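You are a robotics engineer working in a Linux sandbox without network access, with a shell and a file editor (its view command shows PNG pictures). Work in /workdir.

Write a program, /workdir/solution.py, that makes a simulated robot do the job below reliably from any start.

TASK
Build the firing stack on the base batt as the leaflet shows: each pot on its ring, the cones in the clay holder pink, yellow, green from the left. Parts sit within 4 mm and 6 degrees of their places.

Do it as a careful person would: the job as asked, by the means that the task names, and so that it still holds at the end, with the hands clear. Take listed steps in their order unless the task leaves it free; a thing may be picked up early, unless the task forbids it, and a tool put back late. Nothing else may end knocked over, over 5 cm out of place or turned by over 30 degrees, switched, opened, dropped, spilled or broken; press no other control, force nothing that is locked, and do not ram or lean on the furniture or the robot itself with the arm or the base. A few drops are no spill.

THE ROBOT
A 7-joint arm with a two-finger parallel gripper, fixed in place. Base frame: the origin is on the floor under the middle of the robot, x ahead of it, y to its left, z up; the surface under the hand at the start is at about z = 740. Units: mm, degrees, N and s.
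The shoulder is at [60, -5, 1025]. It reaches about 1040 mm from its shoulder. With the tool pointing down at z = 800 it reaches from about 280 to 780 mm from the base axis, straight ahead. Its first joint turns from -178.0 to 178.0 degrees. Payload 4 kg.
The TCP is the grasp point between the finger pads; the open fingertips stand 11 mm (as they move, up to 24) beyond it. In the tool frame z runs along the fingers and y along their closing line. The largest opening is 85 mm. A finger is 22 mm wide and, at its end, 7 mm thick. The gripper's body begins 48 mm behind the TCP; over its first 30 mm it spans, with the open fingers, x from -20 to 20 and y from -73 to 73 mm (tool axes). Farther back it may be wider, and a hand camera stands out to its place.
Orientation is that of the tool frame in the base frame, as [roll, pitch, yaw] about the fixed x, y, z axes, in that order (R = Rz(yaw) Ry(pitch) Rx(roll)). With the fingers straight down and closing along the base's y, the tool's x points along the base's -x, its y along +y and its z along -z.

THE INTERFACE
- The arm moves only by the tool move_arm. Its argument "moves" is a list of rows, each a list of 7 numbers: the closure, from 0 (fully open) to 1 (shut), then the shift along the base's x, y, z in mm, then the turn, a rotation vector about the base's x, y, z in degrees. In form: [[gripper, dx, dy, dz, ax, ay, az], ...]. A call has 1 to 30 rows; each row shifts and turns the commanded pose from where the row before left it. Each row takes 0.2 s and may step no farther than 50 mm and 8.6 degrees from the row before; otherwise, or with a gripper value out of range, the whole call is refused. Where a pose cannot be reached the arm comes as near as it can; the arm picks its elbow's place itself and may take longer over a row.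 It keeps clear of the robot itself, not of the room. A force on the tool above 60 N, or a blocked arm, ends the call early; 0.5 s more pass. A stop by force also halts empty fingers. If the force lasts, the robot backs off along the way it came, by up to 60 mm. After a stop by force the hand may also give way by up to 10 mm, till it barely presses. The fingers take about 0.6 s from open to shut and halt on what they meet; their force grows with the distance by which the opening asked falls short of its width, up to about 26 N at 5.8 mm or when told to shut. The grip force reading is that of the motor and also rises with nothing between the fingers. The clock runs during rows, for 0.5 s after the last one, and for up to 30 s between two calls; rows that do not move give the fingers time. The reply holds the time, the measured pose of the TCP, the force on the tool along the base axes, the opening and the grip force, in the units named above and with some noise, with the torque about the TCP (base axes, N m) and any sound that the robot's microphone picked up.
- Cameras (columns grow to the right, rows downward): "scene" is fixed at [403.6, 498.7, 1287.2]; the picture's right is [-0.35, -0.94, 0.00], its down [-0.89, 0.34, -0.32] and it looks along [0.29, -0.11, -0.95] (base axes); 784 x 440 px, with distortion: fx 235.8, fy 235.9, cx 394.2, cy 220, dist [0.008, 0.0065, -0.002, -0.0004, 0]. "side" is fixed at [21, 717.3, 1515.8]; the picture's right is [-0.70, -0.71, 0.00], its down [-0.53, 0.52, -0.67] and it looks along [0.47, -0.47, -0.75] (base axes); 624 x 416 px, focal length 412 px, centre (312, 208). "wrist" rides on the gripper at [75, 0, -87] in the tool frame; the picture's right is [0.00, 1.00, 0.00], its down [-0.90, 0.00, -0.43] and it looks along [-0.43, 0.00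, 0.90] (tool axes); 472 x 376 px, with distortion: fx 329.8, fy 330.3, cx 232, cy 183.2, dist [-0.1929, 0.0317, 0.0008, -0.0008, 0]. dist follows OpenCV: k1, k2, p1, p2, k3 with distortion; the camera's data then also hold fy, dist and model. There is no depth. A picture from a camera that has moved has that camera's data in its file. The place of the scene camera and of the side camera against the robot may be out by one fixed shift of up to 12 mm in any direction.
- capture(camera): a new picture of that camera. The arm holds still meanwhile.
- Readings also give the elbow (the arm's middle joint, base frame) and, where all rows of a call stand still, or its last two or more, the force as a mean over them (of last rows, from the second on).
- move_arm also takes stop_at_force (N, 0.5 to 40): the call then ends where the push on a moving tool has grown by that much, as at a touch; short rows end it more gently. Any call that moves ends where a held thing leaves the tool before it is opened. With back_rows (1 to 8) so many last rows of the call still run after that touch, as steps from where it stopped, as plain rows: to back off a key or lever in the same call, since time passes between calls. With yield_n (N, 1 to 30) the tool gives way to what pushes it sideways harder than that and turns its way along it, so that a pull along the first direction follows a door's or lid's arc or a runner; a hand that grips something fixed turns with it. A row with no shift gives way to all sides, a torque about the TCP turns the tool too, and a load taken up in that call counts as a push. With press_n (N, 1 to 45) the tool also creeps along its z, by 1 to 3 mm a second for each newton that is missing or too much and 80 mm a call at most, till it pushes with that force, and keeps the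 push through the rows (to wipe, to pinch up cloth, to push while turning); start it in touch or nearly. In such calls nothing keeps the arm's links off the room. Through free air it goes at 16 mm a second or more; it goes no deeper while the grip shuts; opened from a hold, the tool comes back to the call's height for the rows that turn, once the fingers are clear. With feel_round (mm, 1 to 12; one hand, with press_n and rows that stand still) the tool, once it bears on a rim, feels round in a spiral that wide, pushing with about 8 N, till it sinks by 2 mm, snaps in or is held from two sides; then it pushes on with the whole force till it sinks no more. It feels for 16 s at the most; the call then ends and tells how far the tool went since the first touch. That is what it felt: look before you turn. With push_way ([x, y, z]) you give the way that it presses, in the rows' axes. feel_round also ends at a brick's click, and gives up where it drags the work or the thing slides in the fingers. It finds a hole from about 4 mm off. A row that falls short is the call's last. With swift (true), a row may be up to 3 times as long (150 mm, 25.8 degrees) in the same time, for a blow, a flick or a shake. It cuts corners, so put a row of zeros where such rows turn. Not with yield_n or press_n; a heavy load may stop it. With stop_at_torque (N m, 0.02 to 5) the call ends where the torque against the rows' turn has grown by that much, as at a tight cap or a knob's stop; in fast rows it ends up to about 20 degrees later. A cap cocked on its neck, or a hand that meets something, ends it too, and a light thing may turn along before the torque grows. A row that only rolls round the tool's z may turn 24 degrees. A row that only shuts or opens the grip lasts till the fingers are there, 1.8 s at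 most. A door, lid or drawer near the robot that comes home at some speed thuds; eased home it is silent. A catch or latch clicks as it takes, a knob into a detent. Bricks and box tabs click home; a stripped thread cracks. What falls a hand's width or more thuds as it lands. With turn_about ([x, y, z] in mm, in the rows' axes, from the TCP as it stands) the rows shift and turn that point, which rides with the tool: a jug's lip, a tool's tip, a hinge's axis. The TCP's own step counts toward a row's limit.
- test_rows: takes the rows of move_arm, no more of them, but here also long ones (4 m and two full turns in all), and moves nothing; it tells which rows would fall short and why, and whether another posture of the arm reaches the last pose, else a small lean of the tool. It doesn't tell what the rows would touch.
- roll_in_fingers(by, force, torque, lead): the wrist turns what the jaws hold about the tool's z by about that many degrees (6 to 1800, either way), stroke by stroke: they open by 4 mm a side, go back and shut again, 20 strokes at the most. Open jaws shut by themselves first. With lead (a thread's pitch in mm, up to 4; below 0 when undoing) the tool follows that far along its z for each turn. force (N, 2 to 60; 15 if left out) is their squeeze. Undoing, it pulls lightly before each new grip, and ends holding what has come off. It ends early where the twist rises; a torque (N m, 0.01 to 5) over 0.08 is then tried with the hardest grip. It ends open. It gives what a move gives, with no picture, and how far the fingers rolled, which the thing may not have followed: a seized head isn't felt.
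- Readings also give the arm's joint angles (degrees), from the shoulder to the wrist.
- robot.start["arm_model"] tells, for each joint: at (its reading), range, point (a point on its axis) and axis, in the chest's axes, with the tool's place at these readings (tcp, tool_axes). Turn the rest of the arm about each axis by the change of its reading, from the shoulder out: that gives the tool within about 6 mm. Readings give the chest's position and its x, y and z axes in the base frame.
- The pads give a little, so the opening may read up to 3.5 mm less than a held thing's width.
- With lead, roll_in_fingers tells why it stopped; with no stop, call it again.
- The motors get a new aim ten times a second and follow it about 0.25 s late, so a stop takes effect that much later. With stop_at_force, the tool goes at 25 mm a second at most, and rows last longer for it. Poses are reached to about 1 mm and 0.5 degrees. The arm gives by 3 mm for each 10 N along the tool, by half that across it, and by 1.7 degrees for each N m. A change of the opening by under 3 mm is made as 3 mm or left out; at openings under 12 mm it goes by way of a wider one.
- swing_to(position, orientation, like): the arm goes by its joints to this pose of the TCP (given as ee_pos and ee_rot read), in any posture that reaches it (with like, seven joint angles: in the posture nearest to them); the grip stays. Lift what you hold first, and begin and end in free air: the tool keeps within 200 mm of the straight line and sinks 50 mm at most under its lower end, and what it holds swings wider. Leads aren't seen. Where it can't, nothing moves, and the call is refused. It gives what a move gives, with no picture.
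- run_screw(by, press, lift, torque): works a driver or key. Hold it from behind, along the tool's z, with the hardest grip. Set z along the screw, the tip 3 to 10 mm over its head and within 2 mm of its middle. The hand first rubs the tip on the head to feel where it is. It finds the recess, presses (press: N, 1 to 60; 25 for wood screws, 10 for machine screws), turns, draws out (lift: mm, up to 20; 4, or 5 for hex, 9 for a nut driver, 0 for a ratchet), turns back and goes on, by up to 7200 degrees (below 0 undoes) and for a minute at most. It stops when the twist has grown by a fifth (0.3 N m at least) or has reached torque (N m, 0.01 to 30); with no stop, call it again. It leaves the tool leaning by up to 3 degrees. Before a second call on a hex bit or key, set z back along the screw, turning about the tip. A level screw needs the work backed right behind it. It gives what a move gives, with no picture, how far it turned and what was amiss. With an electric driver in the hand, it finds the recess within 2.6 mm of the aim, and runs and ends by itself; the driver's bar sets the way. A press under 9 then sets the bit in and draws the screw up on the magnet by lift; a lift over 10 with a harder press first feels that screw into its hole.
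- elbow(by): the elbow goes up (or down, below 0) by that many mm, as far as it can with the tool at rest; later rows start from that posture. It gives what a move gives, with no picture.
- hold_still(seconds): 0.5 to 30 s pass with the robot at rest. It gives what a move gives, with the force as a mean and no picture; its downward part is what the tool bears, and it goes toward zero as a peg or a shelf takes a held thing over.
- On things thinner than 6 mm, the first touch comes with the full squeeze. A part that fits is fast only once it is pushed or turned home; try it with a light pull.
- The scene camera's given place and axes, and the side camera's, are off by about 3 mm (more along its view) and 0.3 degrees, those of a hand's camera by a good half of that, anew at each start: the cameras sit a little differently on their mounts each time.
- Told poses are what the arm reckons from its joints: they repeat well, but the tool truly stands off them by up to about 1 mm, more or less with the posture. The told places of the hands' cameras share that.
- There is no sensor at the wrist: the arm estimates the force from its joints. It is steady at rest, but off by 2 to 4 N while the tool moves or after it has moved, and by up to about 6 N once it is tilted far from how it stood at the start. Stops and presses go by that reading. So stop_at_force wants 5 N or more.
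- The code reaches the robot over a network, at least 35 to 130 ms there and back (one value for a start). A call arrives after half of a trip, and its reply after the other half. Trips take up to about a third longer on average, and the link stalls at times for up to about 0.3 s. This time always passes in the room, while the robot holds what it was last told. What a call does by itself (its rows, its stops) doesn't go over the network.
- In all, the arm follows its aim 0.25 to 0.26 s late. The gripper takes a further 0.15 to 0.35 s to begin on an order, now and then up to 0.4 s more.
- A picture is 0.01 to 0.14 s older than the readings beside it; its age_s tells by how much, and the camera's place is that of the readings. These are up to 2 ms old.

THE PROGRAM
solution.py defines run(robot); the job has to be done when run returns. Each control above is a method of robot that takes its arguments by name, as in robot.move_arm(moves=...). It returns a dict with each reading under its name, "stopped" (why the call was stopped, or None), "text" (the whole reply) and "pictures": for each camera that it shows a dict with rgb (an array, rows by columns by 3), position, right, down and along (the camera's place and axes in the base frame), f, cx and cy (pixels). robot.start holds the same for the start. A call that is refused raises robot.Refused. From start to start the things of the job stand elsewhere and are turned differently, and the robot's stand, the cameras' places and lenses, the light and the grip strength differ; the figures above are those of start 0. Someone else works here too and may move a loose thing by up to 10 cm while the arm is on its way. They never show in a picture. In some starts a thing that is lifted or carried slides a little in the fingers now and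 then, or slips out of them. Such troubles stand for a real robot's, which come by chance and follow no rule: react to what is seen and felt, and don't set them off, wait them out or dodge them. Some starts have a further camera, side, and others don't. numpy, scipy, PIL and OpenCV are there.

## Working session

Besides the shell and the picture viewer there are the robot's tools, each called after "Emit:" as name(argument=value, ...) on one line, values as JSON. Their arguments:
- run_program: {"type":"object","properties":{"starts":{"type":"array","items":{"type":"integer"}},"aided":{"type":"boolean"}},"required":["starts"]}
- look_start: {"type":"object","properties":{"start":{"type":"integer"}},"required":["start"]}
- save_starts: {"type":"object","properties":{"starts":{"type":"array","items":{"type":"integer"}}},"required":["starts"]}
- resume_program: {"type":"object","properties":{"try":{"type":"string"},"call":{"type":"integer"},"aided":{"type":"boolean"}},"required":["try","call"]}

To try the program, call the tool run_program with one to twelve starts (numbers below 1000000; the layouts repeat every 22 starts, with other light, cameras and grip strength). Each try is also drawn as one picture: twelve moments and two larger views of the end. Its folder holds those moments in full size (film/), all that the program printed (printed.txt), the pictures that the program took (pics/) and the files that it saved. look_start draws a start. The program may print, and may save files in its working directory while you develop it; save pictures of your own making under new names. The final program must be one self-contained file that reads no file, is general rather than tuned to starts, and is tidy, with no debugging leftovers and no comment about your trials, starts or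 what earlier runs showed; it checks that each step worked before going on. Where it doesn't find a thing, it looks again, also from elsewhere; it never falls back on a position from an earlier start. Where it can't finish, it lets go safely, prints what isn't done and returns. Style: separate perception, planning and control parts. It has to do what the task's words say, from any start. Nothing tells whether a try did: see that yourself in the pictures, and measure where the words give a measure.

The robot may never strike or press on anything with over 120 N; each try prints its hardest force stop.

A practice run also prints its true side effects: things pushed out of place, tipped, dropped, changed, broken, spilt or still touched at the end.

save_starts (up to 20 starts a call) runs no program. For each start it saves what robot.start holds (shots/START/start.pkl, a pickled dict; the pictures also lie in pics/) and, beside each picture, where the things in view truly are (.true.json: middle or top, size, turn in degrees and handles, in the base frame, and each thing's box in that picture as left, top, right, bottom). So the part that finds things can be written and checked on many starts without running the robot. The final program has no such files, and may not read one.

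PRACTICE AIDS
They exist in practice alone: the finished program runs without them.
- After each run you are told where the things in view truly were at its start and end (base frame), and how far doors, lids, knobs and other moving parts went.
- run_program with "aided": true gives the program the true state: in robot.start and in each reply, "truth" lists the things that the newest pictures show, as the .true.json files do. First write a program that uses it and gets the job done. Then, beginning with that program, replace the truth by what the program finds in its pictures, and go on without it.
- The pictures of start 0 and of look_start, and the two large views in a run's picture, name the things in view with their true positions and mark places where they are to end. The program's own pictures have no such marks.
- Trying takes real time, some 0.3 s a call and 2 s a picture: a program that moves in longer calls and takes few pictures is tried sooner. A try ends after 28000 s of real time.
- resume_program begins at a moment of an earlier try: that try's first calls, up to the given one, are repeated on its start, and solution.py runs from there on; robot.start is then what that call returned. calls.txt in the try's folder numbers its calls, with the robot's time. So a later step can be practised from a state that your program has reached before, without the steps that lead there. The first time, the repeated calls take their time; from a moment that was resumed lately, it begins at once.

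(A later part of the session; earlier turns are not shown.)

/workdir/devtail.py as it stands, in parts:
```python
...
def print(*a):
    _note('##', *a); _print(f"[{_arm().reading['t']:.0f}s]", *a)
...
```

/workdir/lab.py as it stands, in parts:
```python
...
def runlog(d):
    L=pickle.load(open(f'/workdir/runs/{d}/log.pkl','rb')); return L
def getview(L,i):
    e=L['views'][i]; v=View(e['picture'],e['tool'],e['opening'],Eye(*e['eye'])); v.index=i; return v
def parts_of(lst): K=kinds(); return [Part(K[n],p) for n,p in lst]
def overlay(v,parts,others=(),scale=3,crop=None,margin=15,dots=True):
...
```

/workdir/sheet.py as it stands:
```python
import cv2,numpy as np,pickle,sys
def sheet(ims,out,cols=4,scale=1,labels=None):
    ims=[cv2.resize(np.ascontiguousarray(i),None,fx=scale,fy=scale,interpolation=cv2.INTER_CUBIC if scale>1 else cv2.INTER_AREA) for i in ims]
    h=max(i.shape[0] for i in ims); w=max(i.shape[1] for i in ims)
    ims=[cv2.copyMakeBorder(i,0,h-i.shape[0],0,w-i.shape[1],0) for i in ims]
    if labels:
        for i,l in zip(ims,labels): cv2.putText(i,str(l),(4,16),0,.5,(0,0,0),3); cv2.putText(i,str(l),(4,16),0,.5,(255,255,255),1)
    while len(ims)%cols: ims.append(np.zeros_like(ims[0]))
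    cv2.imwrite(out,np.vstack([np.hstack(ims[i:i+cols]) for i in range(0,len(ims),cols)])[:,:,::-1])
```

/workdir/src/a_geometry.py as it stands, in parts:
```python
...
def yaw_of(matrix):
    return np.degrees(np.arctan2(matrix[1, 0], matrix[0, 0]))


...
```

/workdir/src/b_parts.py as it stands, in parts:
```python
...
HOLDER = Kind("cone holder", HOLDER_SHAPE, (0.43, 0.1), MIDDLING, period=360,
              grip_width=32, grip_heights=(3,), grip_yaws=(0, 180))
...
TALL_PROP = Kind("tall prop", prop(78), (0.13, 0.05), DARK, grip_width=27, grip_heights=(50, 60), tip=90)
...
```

View /workdir/v/a.png

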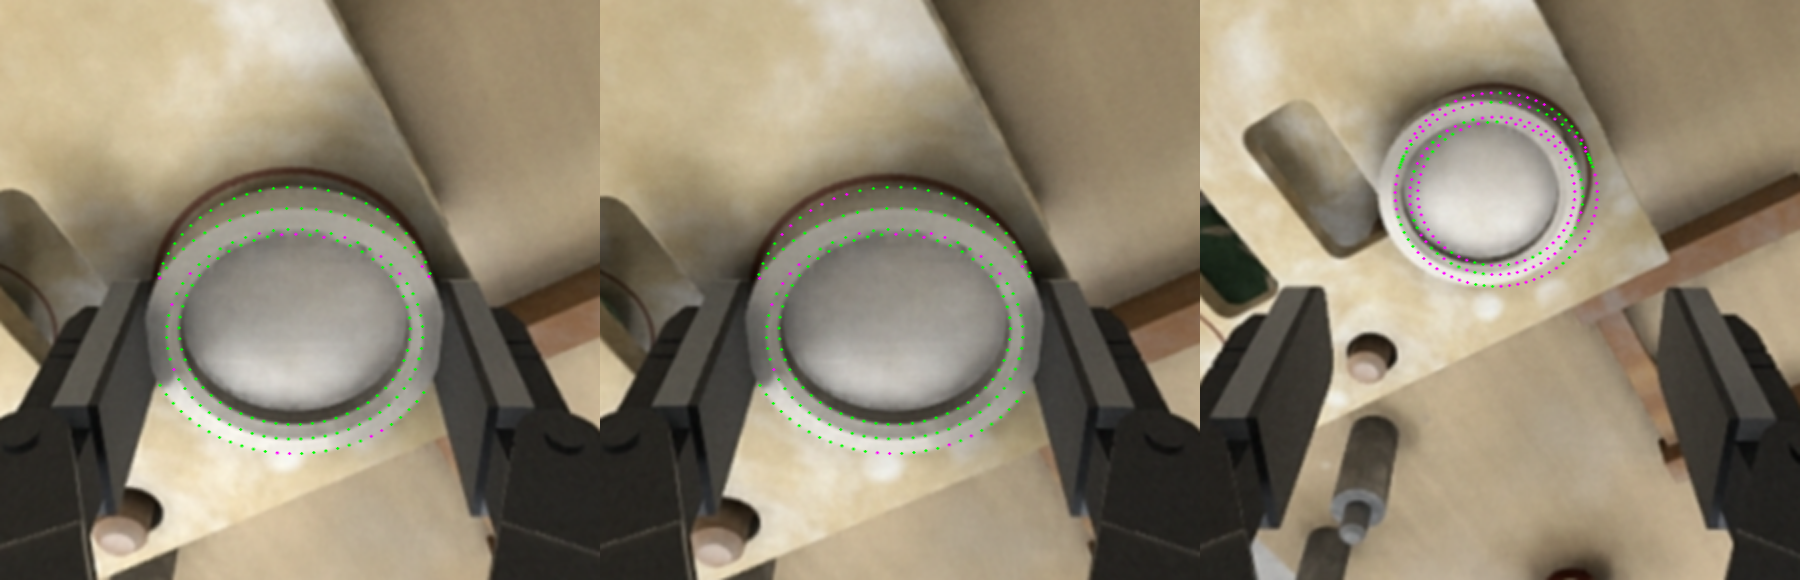

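Emit:
run_program(starts=[1,9,12,13,14,15,16,17,18,19], aided=true)

```text
start 1: the program ran to its end; ended at 943 s after 617 calls; force stops 0; side effects: none; picture: runs/015_start1/film.png
truly, at the start (base frame, mm): base batt middle [229.0, -507.0, 752.0], turned 170.0 degrees; tall kiln prop middle [442.0, -457.0, 787.0], turned 65.0 degrees; tall kiln prop middle [229.0, -354.0, 787.0], turned 24.0 degrees; tall kiln prop middle [279.0, -368.0, 787.0], turned 81.0 degrees; short kiln prop middle [406.0, -353.0, 773.0], turned -2.0 degrees; short kiln prop middle [-49.0, -387.0, 773.0], turned 56.0 degrees; short kiln prop middle [174.0, -360.0, 773.0], turned -17.0 degrees; slotted shelf middle [505.0, -615.0, 762.0], turned 180.0 degrees; slotted shelf middle [-5.0, -639.0, 762.0], turned 175.0 degrees; cone holder middle [177.0, -648.0, 747.0], turned 178.0 degrees; firing cone middle [283.0, -668.0, 769.0], turned 172.0 degrees; firing cone middle [379.0, -421.0, 769.0], turned -81.0 degrees; firing cone middle [323.0, -673.0, 769.0], turned 172.0 degrees; salt jar middle [472.0, -384.0, 761.0], turned 140.0 degrees; salt jar lid middle [598.0, -443.0, 753.0], turned 141.0 degrees; bud vase middle [-52.0, -490.0, 773.0], turned -161.0 degrees
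truly, at the end (base frame, mm): base batt middle [229.0, -507.0, 752.0], turned 170.0 degrees; tall kiln prop middle [157.0, -437.0, 803.0], turned 39.0 degrees; tall kiln prop middle [320.0, -466.0, 803.0], turned 29.0 degrees; tall kiln prop middle [219.0, -565.0, 803.0], turned 71.0 degrees; short kiln prop middle [219.0, -565.0, 875.0], turned -28.0 degrees; short kiln prop middle [158.0, -437.0, 875.0], turned 91.0 degrees; short kiln prop middle [320.0, -466.0, 875.0], turned -12.0 degrees; slotted shelf middle [505.0, -615.0, 762.0], turned 180.0 degrees; slotted shelf middle [229.0, -508.0, 838.0], turned 170.0 degrees; cone holder middle [237.0, -459.0, 763.0], turned 170.0 degrees; firing cone middle [266.0, -464.0, 790.0], turned 170.0 degrees; firing cone middle [239.0, -456.0, 790.0], turned -69.0 degrees; firing cone middle [210.0, -450.0, 790.0], turned -69.0 degrees; salt jar middle [290.0, -543.0, 777.0], turned 115.0 degrees; salt jar lid middle [290.0, -542.0, 804.0], turned 116.0 degrees; bud vase middle [160.0, -520.0, 789.0], turned -141.0 degrees
[352s] dish: the dish has moved
solution.py:714: RuntimeWarning: overflow encountered in multiply
  return cv2.distanceTransform(cells.astype(np.uint8), cv2.DIST_L2, 3) * self.cell
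[608s] dish: the dish was not found
[678s] dish: the dish was not found
[770s] dish: the dish was not found
[856s] dish: the dish was not found
[935s] dish: the dish was not found
[943s] Not done: dish, top shelf.

start 9: the program ran to its end; ended at 523 s after 345 calls; force stops 0; side effects: none; picture: runs/015_start9/film.png
truly, at the start (base frame, mm): base batt middle [262.0, -516.0, 752.0], turned -172.0 degrees; tall kiln prop middle [149.0, -390.0, 787.0], turned 153.0 degrees; tall kiln prop middle [547.0, -412.0, 787.0], turned -63.0 degrees; tall kiln prop middle [509.0, -354.0, 787.0], turned -71.0 degrees; short kiln prop middle [32.0, -389.0, 773.0], turned 149.0 degrees; short kiln prop middle [99.0, -442.0, 773.0], turned -62.0 degrees; short kiln prop middle [44.0, -484.0, 773.0], turned -178.0 degrees; slotted shelf middle [526.0, -587.0, 762.0], turned 159.0 degrees; slotted shelf middle [-5.0, -615.0, 762.0], turned 180.0 degrees; cone holder middle [137.0, -715.0, 747.0], turned 21.0 degrees; firing cone middle [262.0, -735.0, 769.0], turned -142.0 degrees; firing cone middle [453.0, -732.0, 769.0], turned 63.0 degrees; firing cone middle [286.0, -668.0, 769.0], turned -167.0 degrees; salt jar middle [617.0, -410.0, 761.0], turned -100.0 degrees; salt jar lid middle [214.0, -376.0, 753.0], turned -14.0 degrees; bud vase middle [-172.0, -421.0, 773.0], turned -86.0 degrees
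truly, at the end (base frame, mm): base batt middle [262.0, -516.0, 752.0], turned -172.0 degrees; tall kiln prop middle [269.0, -573.0, 803.0], turned 161.0 degrees; tall kiln prop middle [172.0, -471.0, 803.0], turned -100.0 degrees; tall kiln prop middle [336.0, -449.0, 803.0], turned -94.0 degrees; short kiln prop middle [269.0, -574.0, 875.0], turned 171.0 degrees; short kiln prop middle [336.0, -449.0, 875.0], turned -40.0 degrees; short kiln prop middle [173.0, -471.0, 875.0], turned -155.0 degrees; slotted shelf middle [261.0, -518.0, 896.0], turned -172.0 degrees; slotted shelf middle [262.0, -516.0, 838.0], turned -172.0 degrees; cone holder middle [256.0, -468.0, 763.0], turned -172.0 degrees; firing cone middle [285.0, -464.0, 790.0], turned -173.0 degrees; firing cone middle [256.0, -468.0, 790.0], turned -173.0 degrees; firing cone middle [228.0, -467.0, 790.0], turned -52.0 degrees; salt jar middle [330.0, -532.0, 777.0], turned -123.0 degrees; salt jar lid middle [330.0, -531.0, 804.0], turned -6.0 degrees; bud vase middle [200.0, -548.0, 789.0], turned -49.0 degrees
[522s] The stack is built.

start 12: the program ran to its end; ended at 548 s after 349 calls; force stops 0; side effects: none; picture: runs/015_start12/film.png
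truly, at the start (base frame, mm): base batt middle [469.0, 84.0, 752.0], turned -98.0 degrees; tall kiln prop middle [705.0, 103.0, 787.0], turned -2.0 degrees; tall kiln prop middle [383.0, 430.0, 787.0], turned -17.0 degrees; tall kiln prop middle [333.0, 434.0, 787.0], turned -30.0 degrees; short kiln prop middle [436.0, -283.0, 773.0], turned 86.0 degrees; short kiln prop middle [402.0, -60.0, 773.0], turned 26.0 degrees; short kiln prop middle [377.0, -287.0, 773.0], turned -30.0 degrees; slotted shelf middle [590.0, 359.0, 762.0], turned -87.0 degrees; slotted shelf middle [611.0, -188.0, 762.0], turned -96.0 degrees; cone holder middle [652.0, 30.0, 747.0], turned 162.0 degrees; firing cone middle [649.0, 142.0, 769.0], turned 95.0 degrees; firing cone middle [711.0, 193.0, 769.0], turned 99.0 degrees; firing cone middle [725.0, 145.0, 769.0], turned 8.0 degrees; salt jar middle [453.0, 297.0, 761.0], turned 74.0 degrees; salt jar lid middle [336.0, 137.0, 753.0], turned 1.0 degrees; bud vase middle [313.0, -297.0, 773.0], turned 170.0 degrees
truly, at the end (base frame, mm): base batt middle [469.0, 84.0, 752.0], turned -98.0 degrees; tall kiln prop middle [400.0, 10.0, 803.0], turned -11.0 degrees; tall kiln prop middle [526.0, 76.0, 803.0], turned -55.0 degrees; tall kiln prop middle [424.0, 174.0, 803.0], turned -53.0 degrees; short kiln prop middle [424.0, 174.0, 875.0], turned 153.0 degrees; short kiln prop middle [526.0, 76.0, 875.0], turned 49.0 degrees; short kiln prop middle [401.0, 10.0, 875.0], turned 8.0 degrees; slotted shelf middle [471.0, 84.0, 896.0], turned -98.0 degrees; slotted shelf middle [469.0, 84.0, 838.0], turned -98.0 degrees; cone holder middle [421.0, 90.0, 763.0], turned -97.0 degrees; firing cone middle [420.0, 118.0, 790.0],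 turned 143.0 degrees; firing cone middle [416.0, 87.0, 790.0], turned 143.0 degrees; salt jar middle [502.0, 146.0, 777.0], turned 51.0 degrees; salt jar lid middle [502.0, 146.0, 804.0], turned -6.0 degrees; bud vase middle [483.0, 15.0, 789.0], turned -137.0 degrees; drip dish middle [503.0, 146.0, 847.0], turned -147.0 degrees
[547s] The stack is built.

start 13: the program ran to its end; ended at 544 s after 358 calls; force stops 0; side effects: none; picture: runs/015_start13/film.png
truly, at the start (base frame, mm): base batt middle [475.0, -193.0, 752.0], turned -133.0 degrees; tall kiln prop middle [523.0, -48.0, 787.0], turned -120.0 degrees; tall kiln prop middle [310.0, -84.0, 787.0], turned 119.0 degrees; tall kiln prop middle [580.0, 144.0, 787.0], turned -15.0 degrees; short kiln prop middle [176.0, -256.0, 773.0], turned -173.0 degrees; short kiln prop middle [140.0, -422.0, 773.0], turned 84.0 degrees; short kiln prop middle [227.0, -547.0, 773.0], turned -138.0 degrees; slotted shelf middle [719.0, -47.0, 762.0], turned -133.0 degrees; slotted shelf middle [359.0, -443.0, 762.0], turned -128.0 degrees; cone holder middle [563.0, -364.0, 747.0], turned -138.0 degrees; firing cone middle [549.0, -288.0, 769.0], turned -129.0 degrees; firing cone middle [652.0, -209.0, 769.0], turned -136.0 degrees; firing cone middle [658.0, -332.0, 769.0], turned 47.0 degrees; salt jar middle [759.0, 122.0, 761.0], turned -129.0 degrees; salt jar lid middle [435.0, 2.0, 753.0], turned -99.0 degrees; bud vase middle [177.0, -358.0, 773.0], turned -85.0 degrees
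truly, at the end (base frame, mm): base batt middle [475.0, -193.0, 752.0], turned -133.0 degrees; tall kiln prop middle [517.0, -233.0, 803.0], turned -148.0 degrees; tall kiln prop middle [491.0, -93.0, 803.0], turned 105.0 degrees; tall kiln prop middle [378.0, -214.0, 803.0], turned -58.0 degrees; short kiln prop middle [518.0, -233.0, 875.0], turned -141.0 degrees; short kiln prop middle [492.0, -94.0, 875.0], turned 146.0 degrees; short kiln prop middle [378.0, -215.0, 875.0], turned -106.0 degrees; slotted shelf middle [477.0, -195.0, 896.0], turned -133.0 degrees; slotted shelf middle [477.0, -193.0, 838.0], turned -134.0 degrees; cone holder middle [440.0, -160.0, 763.0], turned -133.0 degrees; firing cone middle [461.0, -137.0, 790.0], turned -133.0 degrees; firing cone middle [440.0, -160.0, 790.0], turned -132.0 degrees; firing cone middle [415.0, -180.0, 790.0], turned 107.0 degrees; salt jar middle [539.0, -162.0, 777.0], turned -157.0 degrees; salt jar lid middle [539.0, -162.0, 804.0], turned -112.0 degrees; bud vase middle [448.0, -257.0, 789.0], turned -54.0 degrees
[544s] The stack is built.

start 14: the program ran to its end; ended at 672 s after 439 calls; force stops 0; side effects: none; picture: runs/015_start14/film.png
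truly, at the start (base frame, mm): base batt middle [223.0, -474.0, 752.0], turned -179.0 degrees; tall kiln prop middle [661.0, -319.0, 787.0], turned 13.0 degrees; tall kiln prop middle [488.0, -433.0, 787.0], turned 29.0 degrees; tall kiln prop middle [709.0, -478.0, 787.0], turned 122.0 degrees; short kiln prop middle [60.0, -329.0, 773.0], turned 112.0 degrees; short kiln prop middle [-35.0, -345.0, 773.0], turned 64.0 degrees; short kiln prop middle [-162.0, -555.0, 773.0], turned 120.0 degrees; slotted shelf middle [503.0, -573.0, 762.0], turned -175.0 degrees; slotted shelf middle [-5.0, -565.0, 762.0], turned 180.0 degrees; cone holder middle [175.0, -677.0, 747.0], turned -177.0 degrees; firing cone middle [163.0, -618.0, 769.0], turned -157.0 degrees; firing cone middle [296.0, -659.0, 769.0], turned 85.0 degrees; firing cone middle [346.0, -691.0, 769.0], turned 12.0 degrees; salt jar middle [686.0, -556.0, 761.0], turned 163.0 degrees; salt jar lid middle [265.0, -326.0, 753.0], turned 107.0 degrees; bud vase middle [-6.0, -412.0, 773.0], turned 120.0 degrees
truly, at the end (base frame, mm): base batt middle [223.0, -474.0, 752.0], turned -179.0 degrees; tall kiln prop middle [224.0, -532.0, 803.0], turned -9.0 degrees; tall kiln prop middle [304.0, -415.0, 803.0], turned 15.0 degrees; tall kiln prop middle [139.0, -419.0, 803.0], turned 29.0 degrees; short kiln prop middle [224.0, -533.0, 875.0], turned 129.0 degrees; short kiln prop middle [139.0, -420.0, 875.0], turned 96.0 degrees; short kiln prop middle [304.0, -416.0, 875.0], turned 165.0 degrees; slotted shelf middle [224.0, -476.0, 896.0], turned -179.0 degrees; slotted shelf middle [223.0, -476.0, 838.0], turned -179.0 degrees; cone holder middle [222.0, -425.0, 763.0], turned -179.0 degrees;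 firing cone middle [252.0, -424.0, 790.0], turned -179.0 degrees; firing cone middle [220.0, -420.0, 790.0], turned 61.0 degrees; firing cone middle [194.0, -422.0, 790.0], turned -59.0 degrees; salt jar middle [290.0, -497.0, 777.0], turned -168.0 degrees; salt jar lid middle [289.0, -497.0, 804.0], turned 94.0 degrees; bud vase middle [158.0, -499.0, 789.0], turned 149.0 degrees
solution.py:714: RuntimeWarning: overflow encountered in multiply
  return cv2.distanceTransform(cells.astype(np.uint8), cv2.DIST_L2, 3) * self.cell
[281s] left tall prop: the tall prop slipped out of the fingers
[672s] The stack is built.

start 15: the program ran to its end; ended at 1430 s after 882 calls; force stops 0; side effects: none; picture: runs/015_start15/film.png
truly, at the start (base frame, mm): base batt middle [561.0, -95.0, 752.0], turned -137.0 degrees; tall kiln prop middle [674.0, -251.0, 787.0], turned 72.0 degrees; tall kiln prop middle [426.0, 16.0, 787.0], turned -128.0 degrees; tall kiln prop middle [793.0, 340.0, 787.0], turned -84.0 degrees; short kiln prop middle [359.0, -434.0, 773.0], turned 30.0 degrees; short kiln prop middle [469.0, -12.0, 773.0], turned -125.0 degrees; short kiln prop middle [433.0, -157.0, 773.0], turned -38.0 degrees; slotted shelf middle [801.0, 55.0, 762.0], turned -135.0 degrees; slotted shelf middle [467.0, -332.0, 762.0], turned -135.0 degrees; cone holder middle [601.0, -222.0, 747.0], turned -134.0 degrees; firing cone middle [663.0, -304.0, 769.0], turned -73.0 degrees; firing cone middle [732.0, -186.0, 769.0], turned 12.0 degrees; firing cone middle [813.0, -84.0, 769.0], turned -27.0 degrees; salt jar middle [879.0, 188.0, 761.0], turned 118.0 degrees; salt jar lid middle [708.0, 186.0, 753.0], turned 111.0 degrees; bud vase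 middle [268.0, -360.0, 773.0], turned -20.0 degrees
truly, at the end (base frame, mm): base batt middle [561.0, -95.0, 752.0], turned -137.0 degrees; tall kiln prop middle [584.0, 3.0, 803.0], turned 136.0 degrees; tall kiln prop middle [426.0, 16.0, 787.0], turned -128.0 degrees; tall kiln prop middle [462.0, -110.0, 803.0], turned -10.0 degrees; short kiln prop middle [359.0, -434.0, 773.0], turned 30.0 degrees; short kiln prop middle [469.0, -12.0, 773.0], turned -125.0 degrees; short kiln prop middle [433.0, -157.0, 773.0], turned -38.0 degrees; slotted shelf middle [801.0, 55.0, 762.0], turned -135.0 degrees; slotted shelf middle [467.0, -332.0, 762.0], turned -135.0 degrees; cone holder middle [528.0, -59.0, 763.0], turned -137.0 degrees; firing cone middle [549.0, -35.0, 790.0], turned -17.0 degrees; firing cone middle [523.0, -57.0, 790.0], turned 103.0 degrees; firing cone middle [501.0, -78.0, 790.0], turned 103.0 degrees; salt jar middle [626.0, -67.0, 777.0], turned 54.0 degrees; salt jar lid middle [627.0, -67.0, 804.0], turned 94.0 degrees; bud vase middle [529.0, -157.0, 789.0], turned 23.0 degrees
[82s] holder: the hand met something on its way to the cone holder
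[1430s] Not done: back tall prop, lower shelf, dish, cup, bowl, left short prop, right short prop, back short prop, top shelf.

start 16: the program ran to its end; ended at 548 s after 366 calls; force stops 0; side effects: none; picture: runs/015_start16/film.png
truly, at the start (base frame, mm): base batt middle [585.0, -143.0, 752.0], turned -138.0 degrees; tall kiln prop middle [735.0, 88.0, 787.0], turned -57.0 degrees; tall kiln prop middle [518.0, 5.0, 787.0], turned 78.0 degrees; tall kiln prop middle [636.0, 102.0, 787.0], turned 33.0 degrees; short kiln prop middle [208.0, -411.0, 773.0], turned 85.0 degrees; short kiln prop middle [624.0, -293.0, 773.0], turned -62.0 degrees; short kiln prop middle [209.0, -301.0, 773.0], turned 61.0 degrees; slotted shelf middle [840.0, -55.0, 762.0], turned -131.0 degrees; slotted shelf middle [455.0, -395.0, 762.0], turned -141.0 degrees; cone holder middle [601.0, -404.0, 747.0], turned -153.0 degrees; firing cone middle [749.0, -315.0, 769.0], turned 33.0 degrees; firing cone middle [724.0, -345.0, 769.0], turned -132.0 degrees; firing cone middle [688.0, -301.0, 769.0], turned 104.0 degrees; salt jar middle [730.0, 197.0, 761.0], turned -15.0 degrees; salt jar lid middle [902.0, 172.0, 753.0], turned 115.0 degrees; bud vase middle [249.0, -353.0, 773.0], turned 132.0 degrees
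truly, at the end (base frame, mm): base batt middle [585.0, -143.0, 752.0], turned -138.0 degrees; tall kiln prop middle [486.0, -158.0, 803.0], turned -75.0 degrees; tall kiln prop middle [624.0, -187.0, 803.0], turned 60.0 degrees; tall kiln prop middle [608.0, -46.0, 803.0], turned 15.0 degrees; short kiln prop middle [609.0, -46.0, 875.0], turned 158.0 degrees; short kiln prop middle [486.0, -158.0, 875.0], turned -49.0 degrees; short kiln prop middle [625.0, -187.0, 875.0], turned 103.0 degrees; slotted shelf middle [587.0, -145.0, 896.0], turned -138.0 degrees; slotted shelf middle [586.0, -144.0, 838.0], turned -138.0 degrees; cone holder middle [552.0, -107.0, 763.0], turned -138.0 degrees; firing cone middle [570.0, -85.0, 790.0], turned 103.0 degrees; firing cone middle [551.0, -102.0, 790.0], turned -17.0 degrees; firing cone middle [531.0, -127.0, 790.0], turned -137.0 degrees; salt jar middle [651.0, -117.0, 777.0], turned -47.0 degrees; salt jar lid middle [650.0, -117.0, 804.0], turned 55.0 degrees; bud vase middle [552.0, -206.0, 789.0], turned 173.0 degrees
[548s] The stack is built.

start 17: the program ran to its end; ended at 530 s after 348 calls; force stops 0; side effects: none; picture: runs/015_start17/film.png
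truly, at the start (base frame, mm): base batt middle [394.0, 329.0, 752.0], turned -35.0 degrees; tall kiln prop middle [477.0, 540.0, 787.0], turned 174.0 degrees; tall kiln prop middle [265.0, 421.0, 787.0], turned 130.0 degrees; tall kiln prop middle [133.0, 422.0, 787.0], turned 117.0 degrees; short kiln prop middle [525.0, -20.0, 773.0], turned -88.0 degrees; short kiln prop middle [513.0, 499.0, 773.0], turned -165.0 degrees; short kiln prop middle [700.0, -3.0, 773.0], turned -136.0 degrees; slotted shelf middle [324.0, 597.0, 762.0], turned -46.0 degrees; slotted shelf middle [670.0, 185.0, 762.0], turned -62.0 degrees; cone holder middle [598.0, 351.0, 747.0], turned 32.0 degrees; firing cone middle [483.0, 433.0, 769.0], turned -45.0 degrees; firing cone middle [426.0, 490.0, 769.0], turned -45.0 degrees; firing cone middle [455.0, 461.0, 769.0], turned -45.0 degrees; salt jar middle [145.0, 587.0, 761.0], turned 127.0 degrees; salt jar lid middle [280.0, 245.0, 753.0], turned -123.0 degrees; bud vase middle [420.0, 56.0, 773.0], turned -101.0 degrees
truly, at the end (base frame, mm): base batt middle [394.0, 329.0, 752.0], turned -35.0 degrees; tall kiln prop middle [427.0, 376.0, 803.0], turned 169.0 degrees; tall kiln prop middle [293.0, 330.0, 803.0], turned 125.0 degrees; tall kiln prop middle [429.0, 235.0, 803.0], turned 68.0 degrees; short kiln prop middle [294.0, 330.0, 875.0], turned -33.0 degrees; short kiln prop middle [427.0, 377.0, 875.0], turned -169.0 degrees; short kiln prop middle [430.0, 236.0, 875.0], turned -111.0 degrees; slotted shelf middle [394.0, 330.0, 896.0], turned -35.0 degrees; slotted shelf middle [394.0, 330.0, 838.0], turned -35.0 degrees; cone holder middle [366.0, 289.0, 763.0], turned -34.0 degrees; firing cone middle [342.0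, 305.0, 790.0], turned -35.0 degrees; firing cone middle [366.0, 284.0, 790.0], turned -154.0 degrees; firing cone middle [391.0, 271.0, 790.0], turned -35.0 degrees; salt jar middle [354.0, 387.0, 777.0], turned 91.0 degrees; salt jar lid middle [354.0, 387.0, 804.0], turned -113.0 degrees; bud vase middle [462.0, 311.0, 789.0], turned -76.0 degrees
[530s] The stack is built.

start 18: the program ran to its end; ended at 566 s after 362 calls; force stops 0; side effects: none; picture: runs/015_start18/film.png
truly, at the start (base frame, mm): base batt middle [258.0, -458.0, 752.0], turned 177.0 degrees; tall kiln prop middle [663.0, -477.0, 787.0], turned -172.0 degrees; tall kiln prop middle [361.0, -665.0, 787.0], turned 150.0 degrees; tall kiln prop middle [465.0, -309.0, 787.0], turned -109.0 degrees; short kiln prop middle [-8.0, -347.0, 773.0], turned 45.0 degrees; short kiln prop middle [-137.0, -368.0, 773.0], turned 143.0 degrees; short kiln prop middle [172.0, -344.0, 773.0], turned 31.0 degrees; slotted shelf middle [527.0, -557.0, 762.0], turned -177.0 degrees; slotted shelf middle [-1.0, -617.0, 762.0], turned 178.0 degrees; cone holder middle [169.0, -609.0, 747.0], turned -49.0 degrees; firing cone middle [286.0, -606.0, 769.0], turned -172.0 degrees; firing cone middle [365.0, -594.0, 769.0], turned -172.0 degrees; firing cone middle [255.0, -675.0, 769.0], turned -159.0 degrees; salt jar middle [699.0, -411.0, 761.0], turned -82.0 degrees; salt jar lid middle [484.0, -380.0, 753.0], turned -78.0 degrees; bud vase middle [-168.0, -620.0, 773.0], turned -96.0 degrees
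truly, at the end (base frame, mm): base batt middle [258.0, -458.0, 752.0], turned 177.0 degrees; tall kiln prop middle [344.0, -406.0, 803.0], turned -160.0 degrees; tall kiln prop middle [178.0, -398.0, 803.0], turned 162.0 degrees; tall kiln prop middle [256.0, -516.0, 803.0], turned -142.0 degrees; short kiln prop middle [256.0, -517.0, 875.0], turned 72.0 degrees; short kiln prop middle [344.0, -406.0, 875.0], turned -159.0 degrees; short kiln prop middle [178.0, -399.0, 875.0], turned 28.0 degrees; slotted shelf middle [260.0, -461.0, 896.0], turned 177.0 degrees; slotted shelf middle [259.0, -459.0, 838.0], turned 178.0 degrees; cone holder middle [261.0, -410.0, 763.0], turned 177.0 degrees; firing cone middle [291.0, -411.0, 790.0], turned 177.0 degrees; firing cone middle [261.0, -410.0, 790.0], turned 178.0 degrees; firing cone middle [234.0, -404.0, 790.0], turned -63.0 degrees; salt jar middle [323.0, -486.0, 777.0], turned -114.0 degrees; salt jar lid middle [324.0, -485.0, 804.0], turned -96.0 degrees; bud vase middle [191.0, -480.0, 789.0], turned -53.0 degrees
[566s] The stack is built.

start 19: the program ran to its end; ended at 523 s after 348 calls; force stops 0; side effects: none; picture: runs/015_start19/film.png
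truly, at the start (base frame, mm): base batt middle [405.0, 330.0, 752.0], turned -44.0 degrees; tall kiln prop middle [302.0, 215.0, 787.0], turned -15.0 degrees; tall kiln prop middle [258.0, 272.0, 787.0], turned -53.0 degrees; tall kiln prop middle [286.0, 403.0, 787.0], turned 136.0 degrees; short kiln prop middle [525.0, -21.0, 773.0], turned -108.0 degrees; short kiln prop middle [778.0, 28.0, 773.0], turned 95.0 degrees; short kiln prop middle [382.0, 193.0, 773.0], turned -77.0 degrees; slotted shelf middle [252.0, 563.0, 762.0], turned -39.0 degrees; slotted shelf middle [679.0, 214.0, 762.0], turned -57.0 degrees; cone holder middle [561.0, 359.0, 747.0], turned -69.0 degrees; firing cone middle [489.0, 497.0, 769.0], turned -147.0 degrees; firing cone middle [339.0, 453.0, 769.0], turned -166.0 degrees; firing cone middle [353.0, 628.0, 769.0], turned -39.0 degrees; salt jar middle [-2.0, 554.0, 761.0], turned 62.0 degrees; salt jar lid middle [126.0, 417.0, 753.0], turned -90.0 degrees; bud vase middle [640.0, -60.0, 773.0], turned -88.0 degrees
truly, at the end (base frame, mm): base batt middle [405.0, 330.0, 752.0], turned -44.0 degrees; tall kiln prop middle [445.0, 371.0, 803.0], turned -14.0 degrees; tall kiln prop middle [306.0, 347.0, 803.0], turned -52.0 degrees; tall kiln prop middle [425.0, 231.0, 803.0], turned 92.0 degrees; short kiln prop middle [306.0, 347.0, 875.0], turned -47.0 degrees; short kiln prop middle [425.0, 231.0, 875.0], turned 126.0 degrees; short kiln prop middle [445.0, 371.0, 875.0], turned -61.0 degrees; slotted shelf middle [406.0, 330.0, 896.0], turned -44.0 degrees; slotted shelf middle [406.0, 331.0, 838.0], turned -44.0 degrees; cone holder middle [371.0, 295.0, 763.0], turned -44.0 degrees; firing cone middle [349.0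, 311.0, 790.0], turned -165.0 degrees; firing cone middle [367.0, 293.0, 790.0], turned 75.0 degrees; firing cone middle [392.0, 273.0, 790.0], turned -45.0 degrees; salt jar middle [375.0, 393.0, 777.0], turned 18.0 degrees; salt jar lid middle [375.0, 393.0, 804.0], turned -119.0 degrees; bud vase middle [469.0, 301.0, 789.0], turned -42.0 degrees
[522s] The stack is built.
```

```bash
cd /workdir && python3 ev.py 015; echo; awk '$1>335 && $1<690' runs/015_start1/notes.txt | grep -vE "sight|stack ok|STOP stopped in row|track sits_right" | cut -c1-170 | head -70
```

```text
015_start1 14 firincone1[1.4 1.8 0. ] firincone2[1.  0.9 0. ] firincone0[1.  0.8 0. ] yaw 1.0 tilt 0.0
015_start12 15 firincone2[2.  1.5 0. ] firincone1[2.  0.7 0. ] slottshel1[-0.3  2.   0. ] yaw 1.0 tilt 0.0
015_start13 15 slottshel1[0.1 2.8 0. ] shortprop0[-1.   1.9  0. ] slottshel0[-1.4  1.5  0. ] yaw 1.0 tilt 0.0
015_start14 15 slottshel1[-1.  2.  0.] slottshel0[0. 2. 0.] shortprop1[0.  1.5 0. ] yaw 0.0 tilt 0.0
015_start15 11 slottshel0[230.4 109.2 -76. ] shortprop1[  52.9   15.  -102. ] firincone0[0.2 1.6 0. ] yaw 2.0 tilt 0.0
015_start16 15 slottshel1[-0.1  2.8  0. ] tallprop1[0.6 1.9 0. ] shortprop1[0.6 1.9 0. ] yaw 1.0 tilt 0.0
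015_start17 15 shortprop1[-0.2  1.5  0. ] firincone0[1.2 0.1 0. ] slottshel1[-0.6  0.8  0. ] yaw 1.0 tilt 0.0
015_start18 15 slottshel1[-2.2  2.9  0. ] shortprop1[-0.   2.3  0. ] firincone1[-0.4  1.5  0. ] yaw 1.0 tilt 0.0
015_start19 15 slottshel0[0.  1.4 0. ] firincone0[0.6 1.1 0. ] slottshel1[0.7 0.7 0. ] yaw 1.0 tilt 0.0
015_start9 15 slottshel1[1.3 1.8 0. ] saltjar0[1.1 1.1 0. ] firincone1[-0.8  1.2  0. ] yaw 1.0 tilt 0.0

 341.0 v97  sits_right True lower shelf (-0.6 0.6 0.6)(0.2 0.2 -0.1) 
 341.0 v97  inspect open 7 
 345.0 v98    track approach dish ok s0.73 d (-1.3 1.8 0.3) (-0.0 -0.0 -0.1)
 348.9 v99    track take dish LOST s0.02 d (0.0 0.0 0.0) (0.0 0.0 0.0)
 351.6 v99  ## dish: the dish has moved
 361.4 v101 sits_right True lower shelf (-0.7 0.6 0.7)(0.2 0.1 -0.0) 
 361.4 v101 inspect open 7 
 365.5 v102   track approach dish LOST s0.02 d (0.0 0.0 0.0) (0.0 0.0 0.0)
 375.6 v105 search dish [('(645 -621 740)', 0), ('(411 -581 740)', 0), ('(569 -632 766)', 0)] 
 382.5 v107   track verify dish ok s0.47 d (0.0 0.5 0.6) (-0.0 -0.0 -0.0)
 382.5 v107   track verify dish ok s0.60 d (-0.4 0.6 1.8) (0.3 -0.3 -0.0)
 382.5 v107 find_again True dish (644.5 -620.4 742.0) tilt 0 
 386.4 v108   track approach dish ok s0.76 d (0.1 -0.4 -0.1) (0.0 0.0 0.2)
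 390.3 v109   track take dish ok s0.70 d (0.2 -0.1 -0.4) (0.0 -0.0 -0.0)
 392.3 v110   track take dish ok s0.75 d (-0.1 -0.4 0.0) (-0.0 0.0 -0.0)
 394.0 v110 take dish w 54.9 cost 5.9 lean 32 polar (-47 845 797 212) q (-64 83 -62 27 46 56 31) 
 401.9 v113 seat True 
 405.2 v114 sits_right True dish (-0.6 0.1 1.3)(-0.4 -0.5 -0.0) 
 410.1 v115   track approach cup ok s0.71 d (-0.1 -0.7 0.0) (-0.0 0.0 -0.0)
 414.1 v116   track take cup ok s0.47 d (0.3 -0.0 0.1) (0.0 0.0 -0.0)
 416.1 v117   track take cup ok s0.36 d (0.1 0.1 0.0) (0.1 0.3 0.0)
 417.8 v117 take cup w 44.8 cost 0.1 lean 0 polar (-90 367 802 180) q (-119 38 -41 119 42 38 -40) 
 425.6 v120 seat True 
 429.0 v121   track locate shelf ok s0.62 d (0.1 0.0 0.0) (0.0 -0.0 -0.0)
 429.0 v121 sits_right True cup (-0.6 -0.0 -0.5)(-0.7 -0.1 -0.0) 
 433.0 v122   track approach bowl ok s0.73 d (-0.5 0.2 0.2) (0.0 -0.0 -0.0)
 436.9 v123   track take bowl ok s0.66 d (-0.2 0.0 0.5) (0.0 -0.0 -0.1)
 438.7 v124   track take bowl ok s0.53 d (-0.0 -0.0 0.0) (-0.1 -0.0 -0.0)
 440.5 v124 take bowl w 54.0 cost 0.0 lean 0 polar (-93 461 803 183) q (-118 46 -40 101 39 48 -30) 
 446.2 v126   track locate dish ok s0.33 d (0.1 -0.1 -0.0) (-0.0 -0.0 -0.0)
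 449.6 v127   track locate dish ok s0.34 d (0.0 -0.0 -0.0) (-0.0 -0.0 -0.0)
 449.6 v127 seat True 
 452.9 v128 sits_right True bowl (-0.3 0.4 -0.1)(0.2 0.5 -0.0) 
 456.3 v129   track approach short prop ok s0.77 d (-1.1 0.2 0.0) (0.0 -0.0 -0.0)
 460.1 v130   track take short prop ok s0.65 d (0.3 0.3 0.1) (-0.0 -0.0 -0.0)
 461.6 v131   track take short prop ok s0.47 d (-0.0 -0.0 0.0) (-0.1 -0.2 0.0)
 463.3 v131 take short prop w 26.9 cost 0.0 lean 0 polar (-73 377 816 178) q (-104 38 -44 116 41 42 -42) 
 471.9 v134 seat True 
 475.0 v135 sits_right True left short prop (-0.1 0.3 -0.8)(0.3 0.2 -0.0) 
 480.1 v136   track approach short prop ok s0.68 d (1.6 -0.3 -0.0) (0.0 -0.0 0.0)
 483.9 v137   track take short prop ok s0.66 d (0.0 0.3 0.2) (-0.0 0.0 -0.1)
 485.9 v138   track take short prop ok s0.46 d (-0.3 -0.1 0.0) (-0.3 -0.1 0.0)
 487.7 v138 take short prop w 26.9 cost 0.0 lean 0 polar (-106 402 816 181) q (-132 38 -38 112 34 41 -32) 
 496.2 v141 seat True 
 499.6 v142 sits_right True right short prop (0.3 0.2 -1.0)(0.0 0.2 -0.0) 
 504.1 v143   track approach short prop ok s0.72 d (-1.2 0.1 0.1) (0.0 0.0 -0.0)
 508.0 v144   track take short prop ok s0.66 d (-0.3 0.2 0.2) (-0.0 -0.0 -0.1)
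 509.8 v145   track take short prop ok s0.55 d (-0.0 -0.3 0.0) (-0.3 -0.2 -0.0)
 511.5 v145 take short prop w 26.9 cost 0.0 lean 0 polar (-46 494 816 181) q (-73 50 -47 94 43 56 -34) 
 521.3 v148 seat True 
 524.5 v149 sits_right True back short prop (-0.1 -0.2 -0.1)(-0.2 0.2 0.0) 
 533.9 v151 sits_right True back short prop (0.3 -0.3 0.3)(-0.2 -0.1 -0.0) 
 533.9 v151 sits_right True right short prop (0.6 -0.5 -0.1)(-0.2 0.2 0.0) 
 533.9 v151 sits_right True left short prop (0.2 -0.5 -0.1)(-0.2 0.2 0.0) 
 533.9 v151 sits_right True bowl (-0.0 0.1 -0.1)(-0.3 0.2 0.0) 
 533.9 v151 sits_right True cup (-0.7 -0.2 -0.2)(-0.7 0.1 0.0) 
 533.9 v151 sits_right False dish (-0.4 -0.2 1.5)(-0.4 -0.5 -0.0) 
 533.9 v151 inspect open 2 
 540.0 v152   track approach dish LOST s0.31 d (0.0 0.0 0.0) (0.0 0.0 0.0)
 547.2 v154   track verify dish LOST s0.24 d (0.0 0.0 0.0) (0.0 0.0 0.0)
 547.2 v154   track verify dish LOST s0.27 d (0.0 0.0 0.0) (0.0 0.0 0.0)
 555.1 v157 search dish [('(510 -667 740)', 0), ('(561 -637 766)', 0), ('(561 -646 766)', 0)] 
 562.4 v159   track verify dish ok s0.48 d (1.8 0.1 0.0) (0.0 0.0 0.0)
 562.4 v159   track verify dish ok s0.40 d (1.8 0.1 -0.1) (4.4 -1.8 -0.0)
 568.3 v161   track verify dish LOST s0.24 d (0.0 0.0 0.0) (0.0 0.0 0.0)
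 568.3 v161   track verify dish LOST s0.14 d (0.0 0.0 0.0) (0.0 0.0 0.0)
 607.9 v175 search dish [] 
 607.9 v175 find_again False dish (289.6 -543.0 843.7) tilt 0 
 607.9 v175 ## dish: the dish was not found
 616.5 v177 sits_right True back short prop (0.2 -0.3 0.3)(-0.2 0.0 0.0) 
```

```bash
cd /workdir && awk '$1>45 && $1<100' runs/015_start15/notes.txt | cut -c1-190; echo ...;  awk '$1>250 && $1<560' runs/015_start15/notes.txt | grep -vE "sight|stack ok|STOP stopped in row|track sits_right" | cut -c1-170 | head -60
```

```text
  61.2 v18    track find_batt batt ok s0.46 d (-1.1 0.8 -1.8) (-0.0 -0.0 0.0)
  61.2 v18  survey 20 table 739.8 zoom 0.9947 lacking [] spots 262 [19s cpu]
  75.2 v19    track approach cone holder ok s0.91 d (-0.7 0.2 0.1) (-0.0 0.0 -0.1)
  79.0 v19    move STOP stopped in row 12: the force on the tool changed left (0.6 1.7 -9.0) F (0.3 1.2 0.7) w 43.2 
  81.6 v19  ## holder: the hand met something on its way to the cone holder
  89.7 v21    stack ok s0.81 d (-0.1 -0.0 -0.2) (-0.0 -0.0 0.0)
  89.7 v21  inspect open 18 
  92.8 v22    track approach cone holder LOST s0.13 d (0.0 0.0 0.0) (0.0 0.0 0.0)
...
 253.2 v68  seat True 
 256.6 v69  sits_right True vase (-0.3 -0.4 0.9)(-0.2 -0.3 -0.0) 
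 261.3 v70    track approach lid ok s0.59 d (-1.6 -0.6 0.1) (0.0 0.0 -0.0)
 265.2 v71    track take lid ok s0.56 d (0.1 -0.1 0.3) (-0.0 0.0 -0.0)
 266.5 v72    track take lid ok s0.47 d (-0.0 0.1 0.1) (-0.1 0.2 -0.0)
 268.2 v72  take lid w 17.7 cost 1.6 lean 0 polar (16 674 805 179) q (12 64 -13 45 12 72 -6) 
 276.9 v75  seat True 
 280.3 v76  sits_right True lid (0.1 0.3 0.4)(0.2 0.0 -0.0) 
 285.2 v77    track approach tall prop ok s0.83 d (-2.5 -1.8 0.1) (-0.0 0.0 -0.0)
 289.1 v78    track take tall prop ok s0.54 d (-0.5 -0.3 0.2) (0.0 -0.0 -0.0)
 290.4 v79    track take tall prop ok s0.61 d (-0.1 -0.4 0.0) (-0.0 0.3 -0.0)
 292.1 v79  take tall prop w 26.9 cost 4.1 lean 22 polar (25 803 844 185) q (20 66 -15 37 13 56 1) 
 301.9 v82  seat True 
 305.1 v83  sits_right True left tall prop (-0.5 -0.5 0.9)(-0.1 0.2 0.0) 
 309.2 v84    track approach tall prop ok s0.87 d (-0.4 -1.1 0.1) (-0.0 -0.0 -0.2)
 313.2 v85    track take tall prop ok s0.79 d (-0.1 0.0 0.2) (-0.0 -0.0 -0.3)
 315.3 v86    track take tall prop ok s0.72 d (0.3 -0.1 0.0) (0.1 -0.4 -0.0)
 317.0 v86  take tall prop w 26.9 cost 0.0 lean 0 polar (-22 663 843 187) q (-24 59 -5 47 4 74 5) 
 325.8 v89  seat True 
 328.8 v90  sits_right True right tall prop (0.4 0.0 1.0)(0.2 -0.0 0.0) 
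 334.2 v91    track approach tall prop LOST s0.00 d (0.0 0.0 0.0) (0.0 0.0 0.0)
 344.2 v94  search tall prop [] 
 385.8 v108 search tall prop [('(462 -109 756)', 0), ('(583 3 756)', 0), ('(425 16 740)', 0)] [8s cpu]
 400.7 v110   track verify tall prop ok s0.81 d (1.0 0.2 0.3) (-0.0 -0.0 -0.0)
 400.7 v110   track verify tall prop ok s0.84 d (0.2 0.1 0.8) (0.1 -0.1 -0.0)
 400.7 v110 find_again True tall prop (462.6 -108.9 756.7) tilt 0 [11s cpu]
 405.1 v111   track approach tall prop ok s0.86 d (-0.2 -0.1 0.0) (0.0 -0.0 0.1)
 409.1 v112   track take tall prop ok s0.82 d (-0.1 -0.2 0.2) (0.0 -0.0 0.1)
 410.9 v113   track take tall prop ok s0.75 d (0.3 -0.5 0.0) (-0.0 -0.2 -0.0)
 412.7 v113 take tall prop w 26.9 cost 3.1 lean 0 polar (-15 417 859 195) q (-28 30 -18 108 12 44 4) 
 421.1 v116 seat True 
 424.3 v117 sits_right True back tall prop (0.1 -0.7 1.1)(0.0 -0.2 0.0) 
 433.6 v119 sits_right True back tall prop (0.4 -1.0 1.4)(-0.2 -0.2 -0.0) 
 433.6 v119 sits_right False right tall prop (0.7 0.3 1.4)(0.1 -0.0 0.0) 
 433.6 v119 sits_right True left tall prop (0.0 0.1 2.0)(-0.0 0.2 0.0) 
 433.6 v119 sits_right True lid (0.2 0.2 0.6)(0.1 -0.1 0.0) 
 433.6 v119 sits_right True vase (-0.3 -0.0 1.3)(-0.0 -0.0 -0.0) 
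 433.6 v119 sits_right True green cone (-0.7 0.2 0.7)(0.0 0.4 0.5) 
 433.6 v119 sits_right True yellow cone (0.9 -0.2 0.6)(0.7 0.1 -0.1) 
 433.6 v119 sits_right True pink cone (0.3 -1.2 0.4)(-0.1 -0.2 0.2) 
 433.6 v119 sits_right True holder (0.3 0.6 0.4)(0.0 0.6 -0.3) 
 433.6 v119 inspect open 9 
 438.4 v120   track approach tall prop LOST s0.07 d (0.0 0.0 0.0) (0.0 0.0 0.0)
 446.4 v122   track verify tall prop LOST s0.11 d (0.0 0.0 0.0) (0.0 0.0 0.0)
 446.4 v122   track verify tall prop LOST s0.11 d (0.0 0.0 0.0) (0.0 0.0 0.0)
 454.6 v125 search tall prop [('(584 5 755)', 0), ('(584 5 755)', 0), ('(601 -138 755)', 0)] 
 462.7 v127   track verify tall prop ok s0.65 d (-0.3 -1.2 0.1) (0.0 -0.0 0.0)
 462.7 v127   track verify tall prop ok s0.74 d (0.1 -0.2 2.2) (0.0 -0.1 0.0)
 462.7 v127 find_again True tall prop (583.4 3.2 757.4) tilt 0 
 468.7 v128   track approach tall prop ok s0.58 d (-0.1 -0.0 -0.0) (-0.0 0.0 -0.0)
 472.6 v129   track take tall prop ok s0.63 d (-0.2 -0.6 -0.0) (0.0 0.0 0.5)
 474.7 v130   track take tall prop ok s0.59 d (-0.1 0.1 -0.0) (0.1 0.2 0.0)
 476.4 v130 take tall prop w 26.9 cost 3.2 lean 0 polar (0 523 859 225) q (-14 42 -24 85 19 57 30) 
 485.1 v133 seat True 
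 488.3 v134 sits_right True right tall prop (0.1 -0.0 1.4)(-0.0 -0.1 -0.0) 
 496.6 v136 sits_right True back tall prop (0.4 -0.9 1.6)(-0.2 -0.1 -0.0) 
 496.6 v136 sits_right True right tall prop (-0.2 -0.3 1.4)(-0.1 -0.1 -0.0) 
 496.6 v136 sits_right False left tall prop (-0.1 0.1 2.1)(-0.0 0.2 0.0) 
 496.6 v136 sits_right True lid (0.2 0.4 0.6)(0.1 -0.2 0.0) 
 496.6 v136 sits_right True vase (-0.2 -0.1 1.5)(-0.1 0.0 0.0) 
```

```bash
cd /workdir && awk '$1>92 && $1<135' runs/015_start15/notes.txt | cut -c1-190; cat > t13.py <<'E'
from lab import *
L=runlog('015_start15')
for n,p in L['views'][19]['parts']: print(n,p[:3,3].round(0),round(yaw_of(p)),end='; ')
print()
for i in (19,20,22): print(i,[ (t['name'],t['centre'],t['yaw']) for t in L['views'][i]['truth'] if 'holder' in t['name']])
ims=[]
for i,k in ((19,HOLDER),(22,HOLDER),(91,TALL_PROP)):
    v=getview(L,i); P=parts_of(L['views'][i]['parts']); d=[p for p in P if p.kind is k]
    ims.append(overlay(v,d,P,scale=1,crop='all'))
cv2.imwrite('v/a.png',np.hstack(ims)[...,::-1])
E
python3 t13.py
```

```text
  92.8 v22    track approach cone holder LOST s0.13 d (0.0 0.0 0.0) (0.0 0.0 0.0)
 102.2 v25  search cone holder [('(628 -237 740)', 0), ('(648 -215 740)', 0), ('(608 -260 740)', 0)] 
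 110.2 v27    track verify cone holder ok s0.92 d (0.1 0.1 0.5) (0.0 -0.0 -0.1)
 110.2 v27    track verify cone holder ok s0.94 d (0.2 0.0 0.5) (0.2 -0.4 -0.1)
 110.2 v27  find_again True cone holder (627.7 -237.3 740.2) tilt 0 
 115.0 v28    track approach cone holder ok s0.90 d (-0.4 -0.4 0.2) (-0.0 0.0 0.0)
 118.9 v29    track take cone holder ok s0.90 d (-0.1 -0.2 0.3) (-0.0 0.0 0.1)
 120.8 v30    track take cone holder ok s0.83 d (-0.1 0.2 0.1) (0.1 -0.0 0.0)
 122.5 v30  take cone holder w 32.0 cost 7.7 lean 22 polar (-23 613 798 251) q (-58 65 -53 73 31 53 60) 
 126.0 v31    track sight cone holder ok s0.84 d (-0.0 0.0 0.2) (0.4 0.2 -0.0)
 126.0 v31    stack ok s0.81 d (0.1 -0.8 -0.1) (0.0 -0.0 -0.1)
 127.9 v32    track sight cone holder ok s0.80 d (0.2 0.2 0.5) (0.4 -0.4 0.2)
 127.9 v32    stack ok s0.78 d (-0.4 0.0 0.4) (-0.0 -0.0 0.1)
 129.8 v32    move STOP stopped in row 6: the force on the tool changed  left (-0.2 0.8 -8.2) F (-1.3 0.1 -0.2) w 32.0 
 129.8 v33    track sight cone holder ok s0.78 d (0.0 0.1 0.1) (0.1 -0.2 0.0)
 129.8 v33    stack ok s0.83 d (-0.1 -0.1 -0.1) (-0.0 0.0 -0.1)
 129.8 v33  seat True 
 132.7 v34    stack ok s0.87 d (0.2 0.2 0.0) (0.0 0.0 0.0)
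 132.7 v34    track sits_right cone holder ok s0.90 d (-0.1 -0.1 -1.2) (0.1 -0.2 -0.2)
 132.7 v34  sits_right True holder (0.6 0.5 1.1)(-0.1 0.4 -0.1) 
batt [561. -95. 740.] -137; shelf [ 467. -332.  759.] -135; shelf [802.  55. 758.] -135; cone holder [ 602. -222.  740.] -134; cone rack [ 708. -134.  740.] 45; lid [709. 186. 740.] 0; jar [881. 188. 740.] 0; vase [ 268. -359.  740.] 0; bowl [ 238. -236.  740.] 0; cup [ 348. -182.  740.] 0; dish [601. 124. 741.] 0; tall prop [795. 341. 740.] 0; tall prop [ 675. -252.  740.] 0; tall prop [795. 341. 740.] 0; short prop [ 359. -433.  740.] 0; short prop [ 433. -157.  740.] 0; short prop [469. -11. 740.] 0; pink cone [ 662. -306.  740.] 49; yellow cone [ 734. -189.  740.] 10; green cone [813. -87. 740.] 92; 
19 [('cone holder', [601.0, -222.0, 747.0], -134.0)]
20 [('cone holder', [628.0, -237.0, 747.0], -132.0)]
22 [('cone holder', [628.0, -237.0, 747.0], -132.0)]
```

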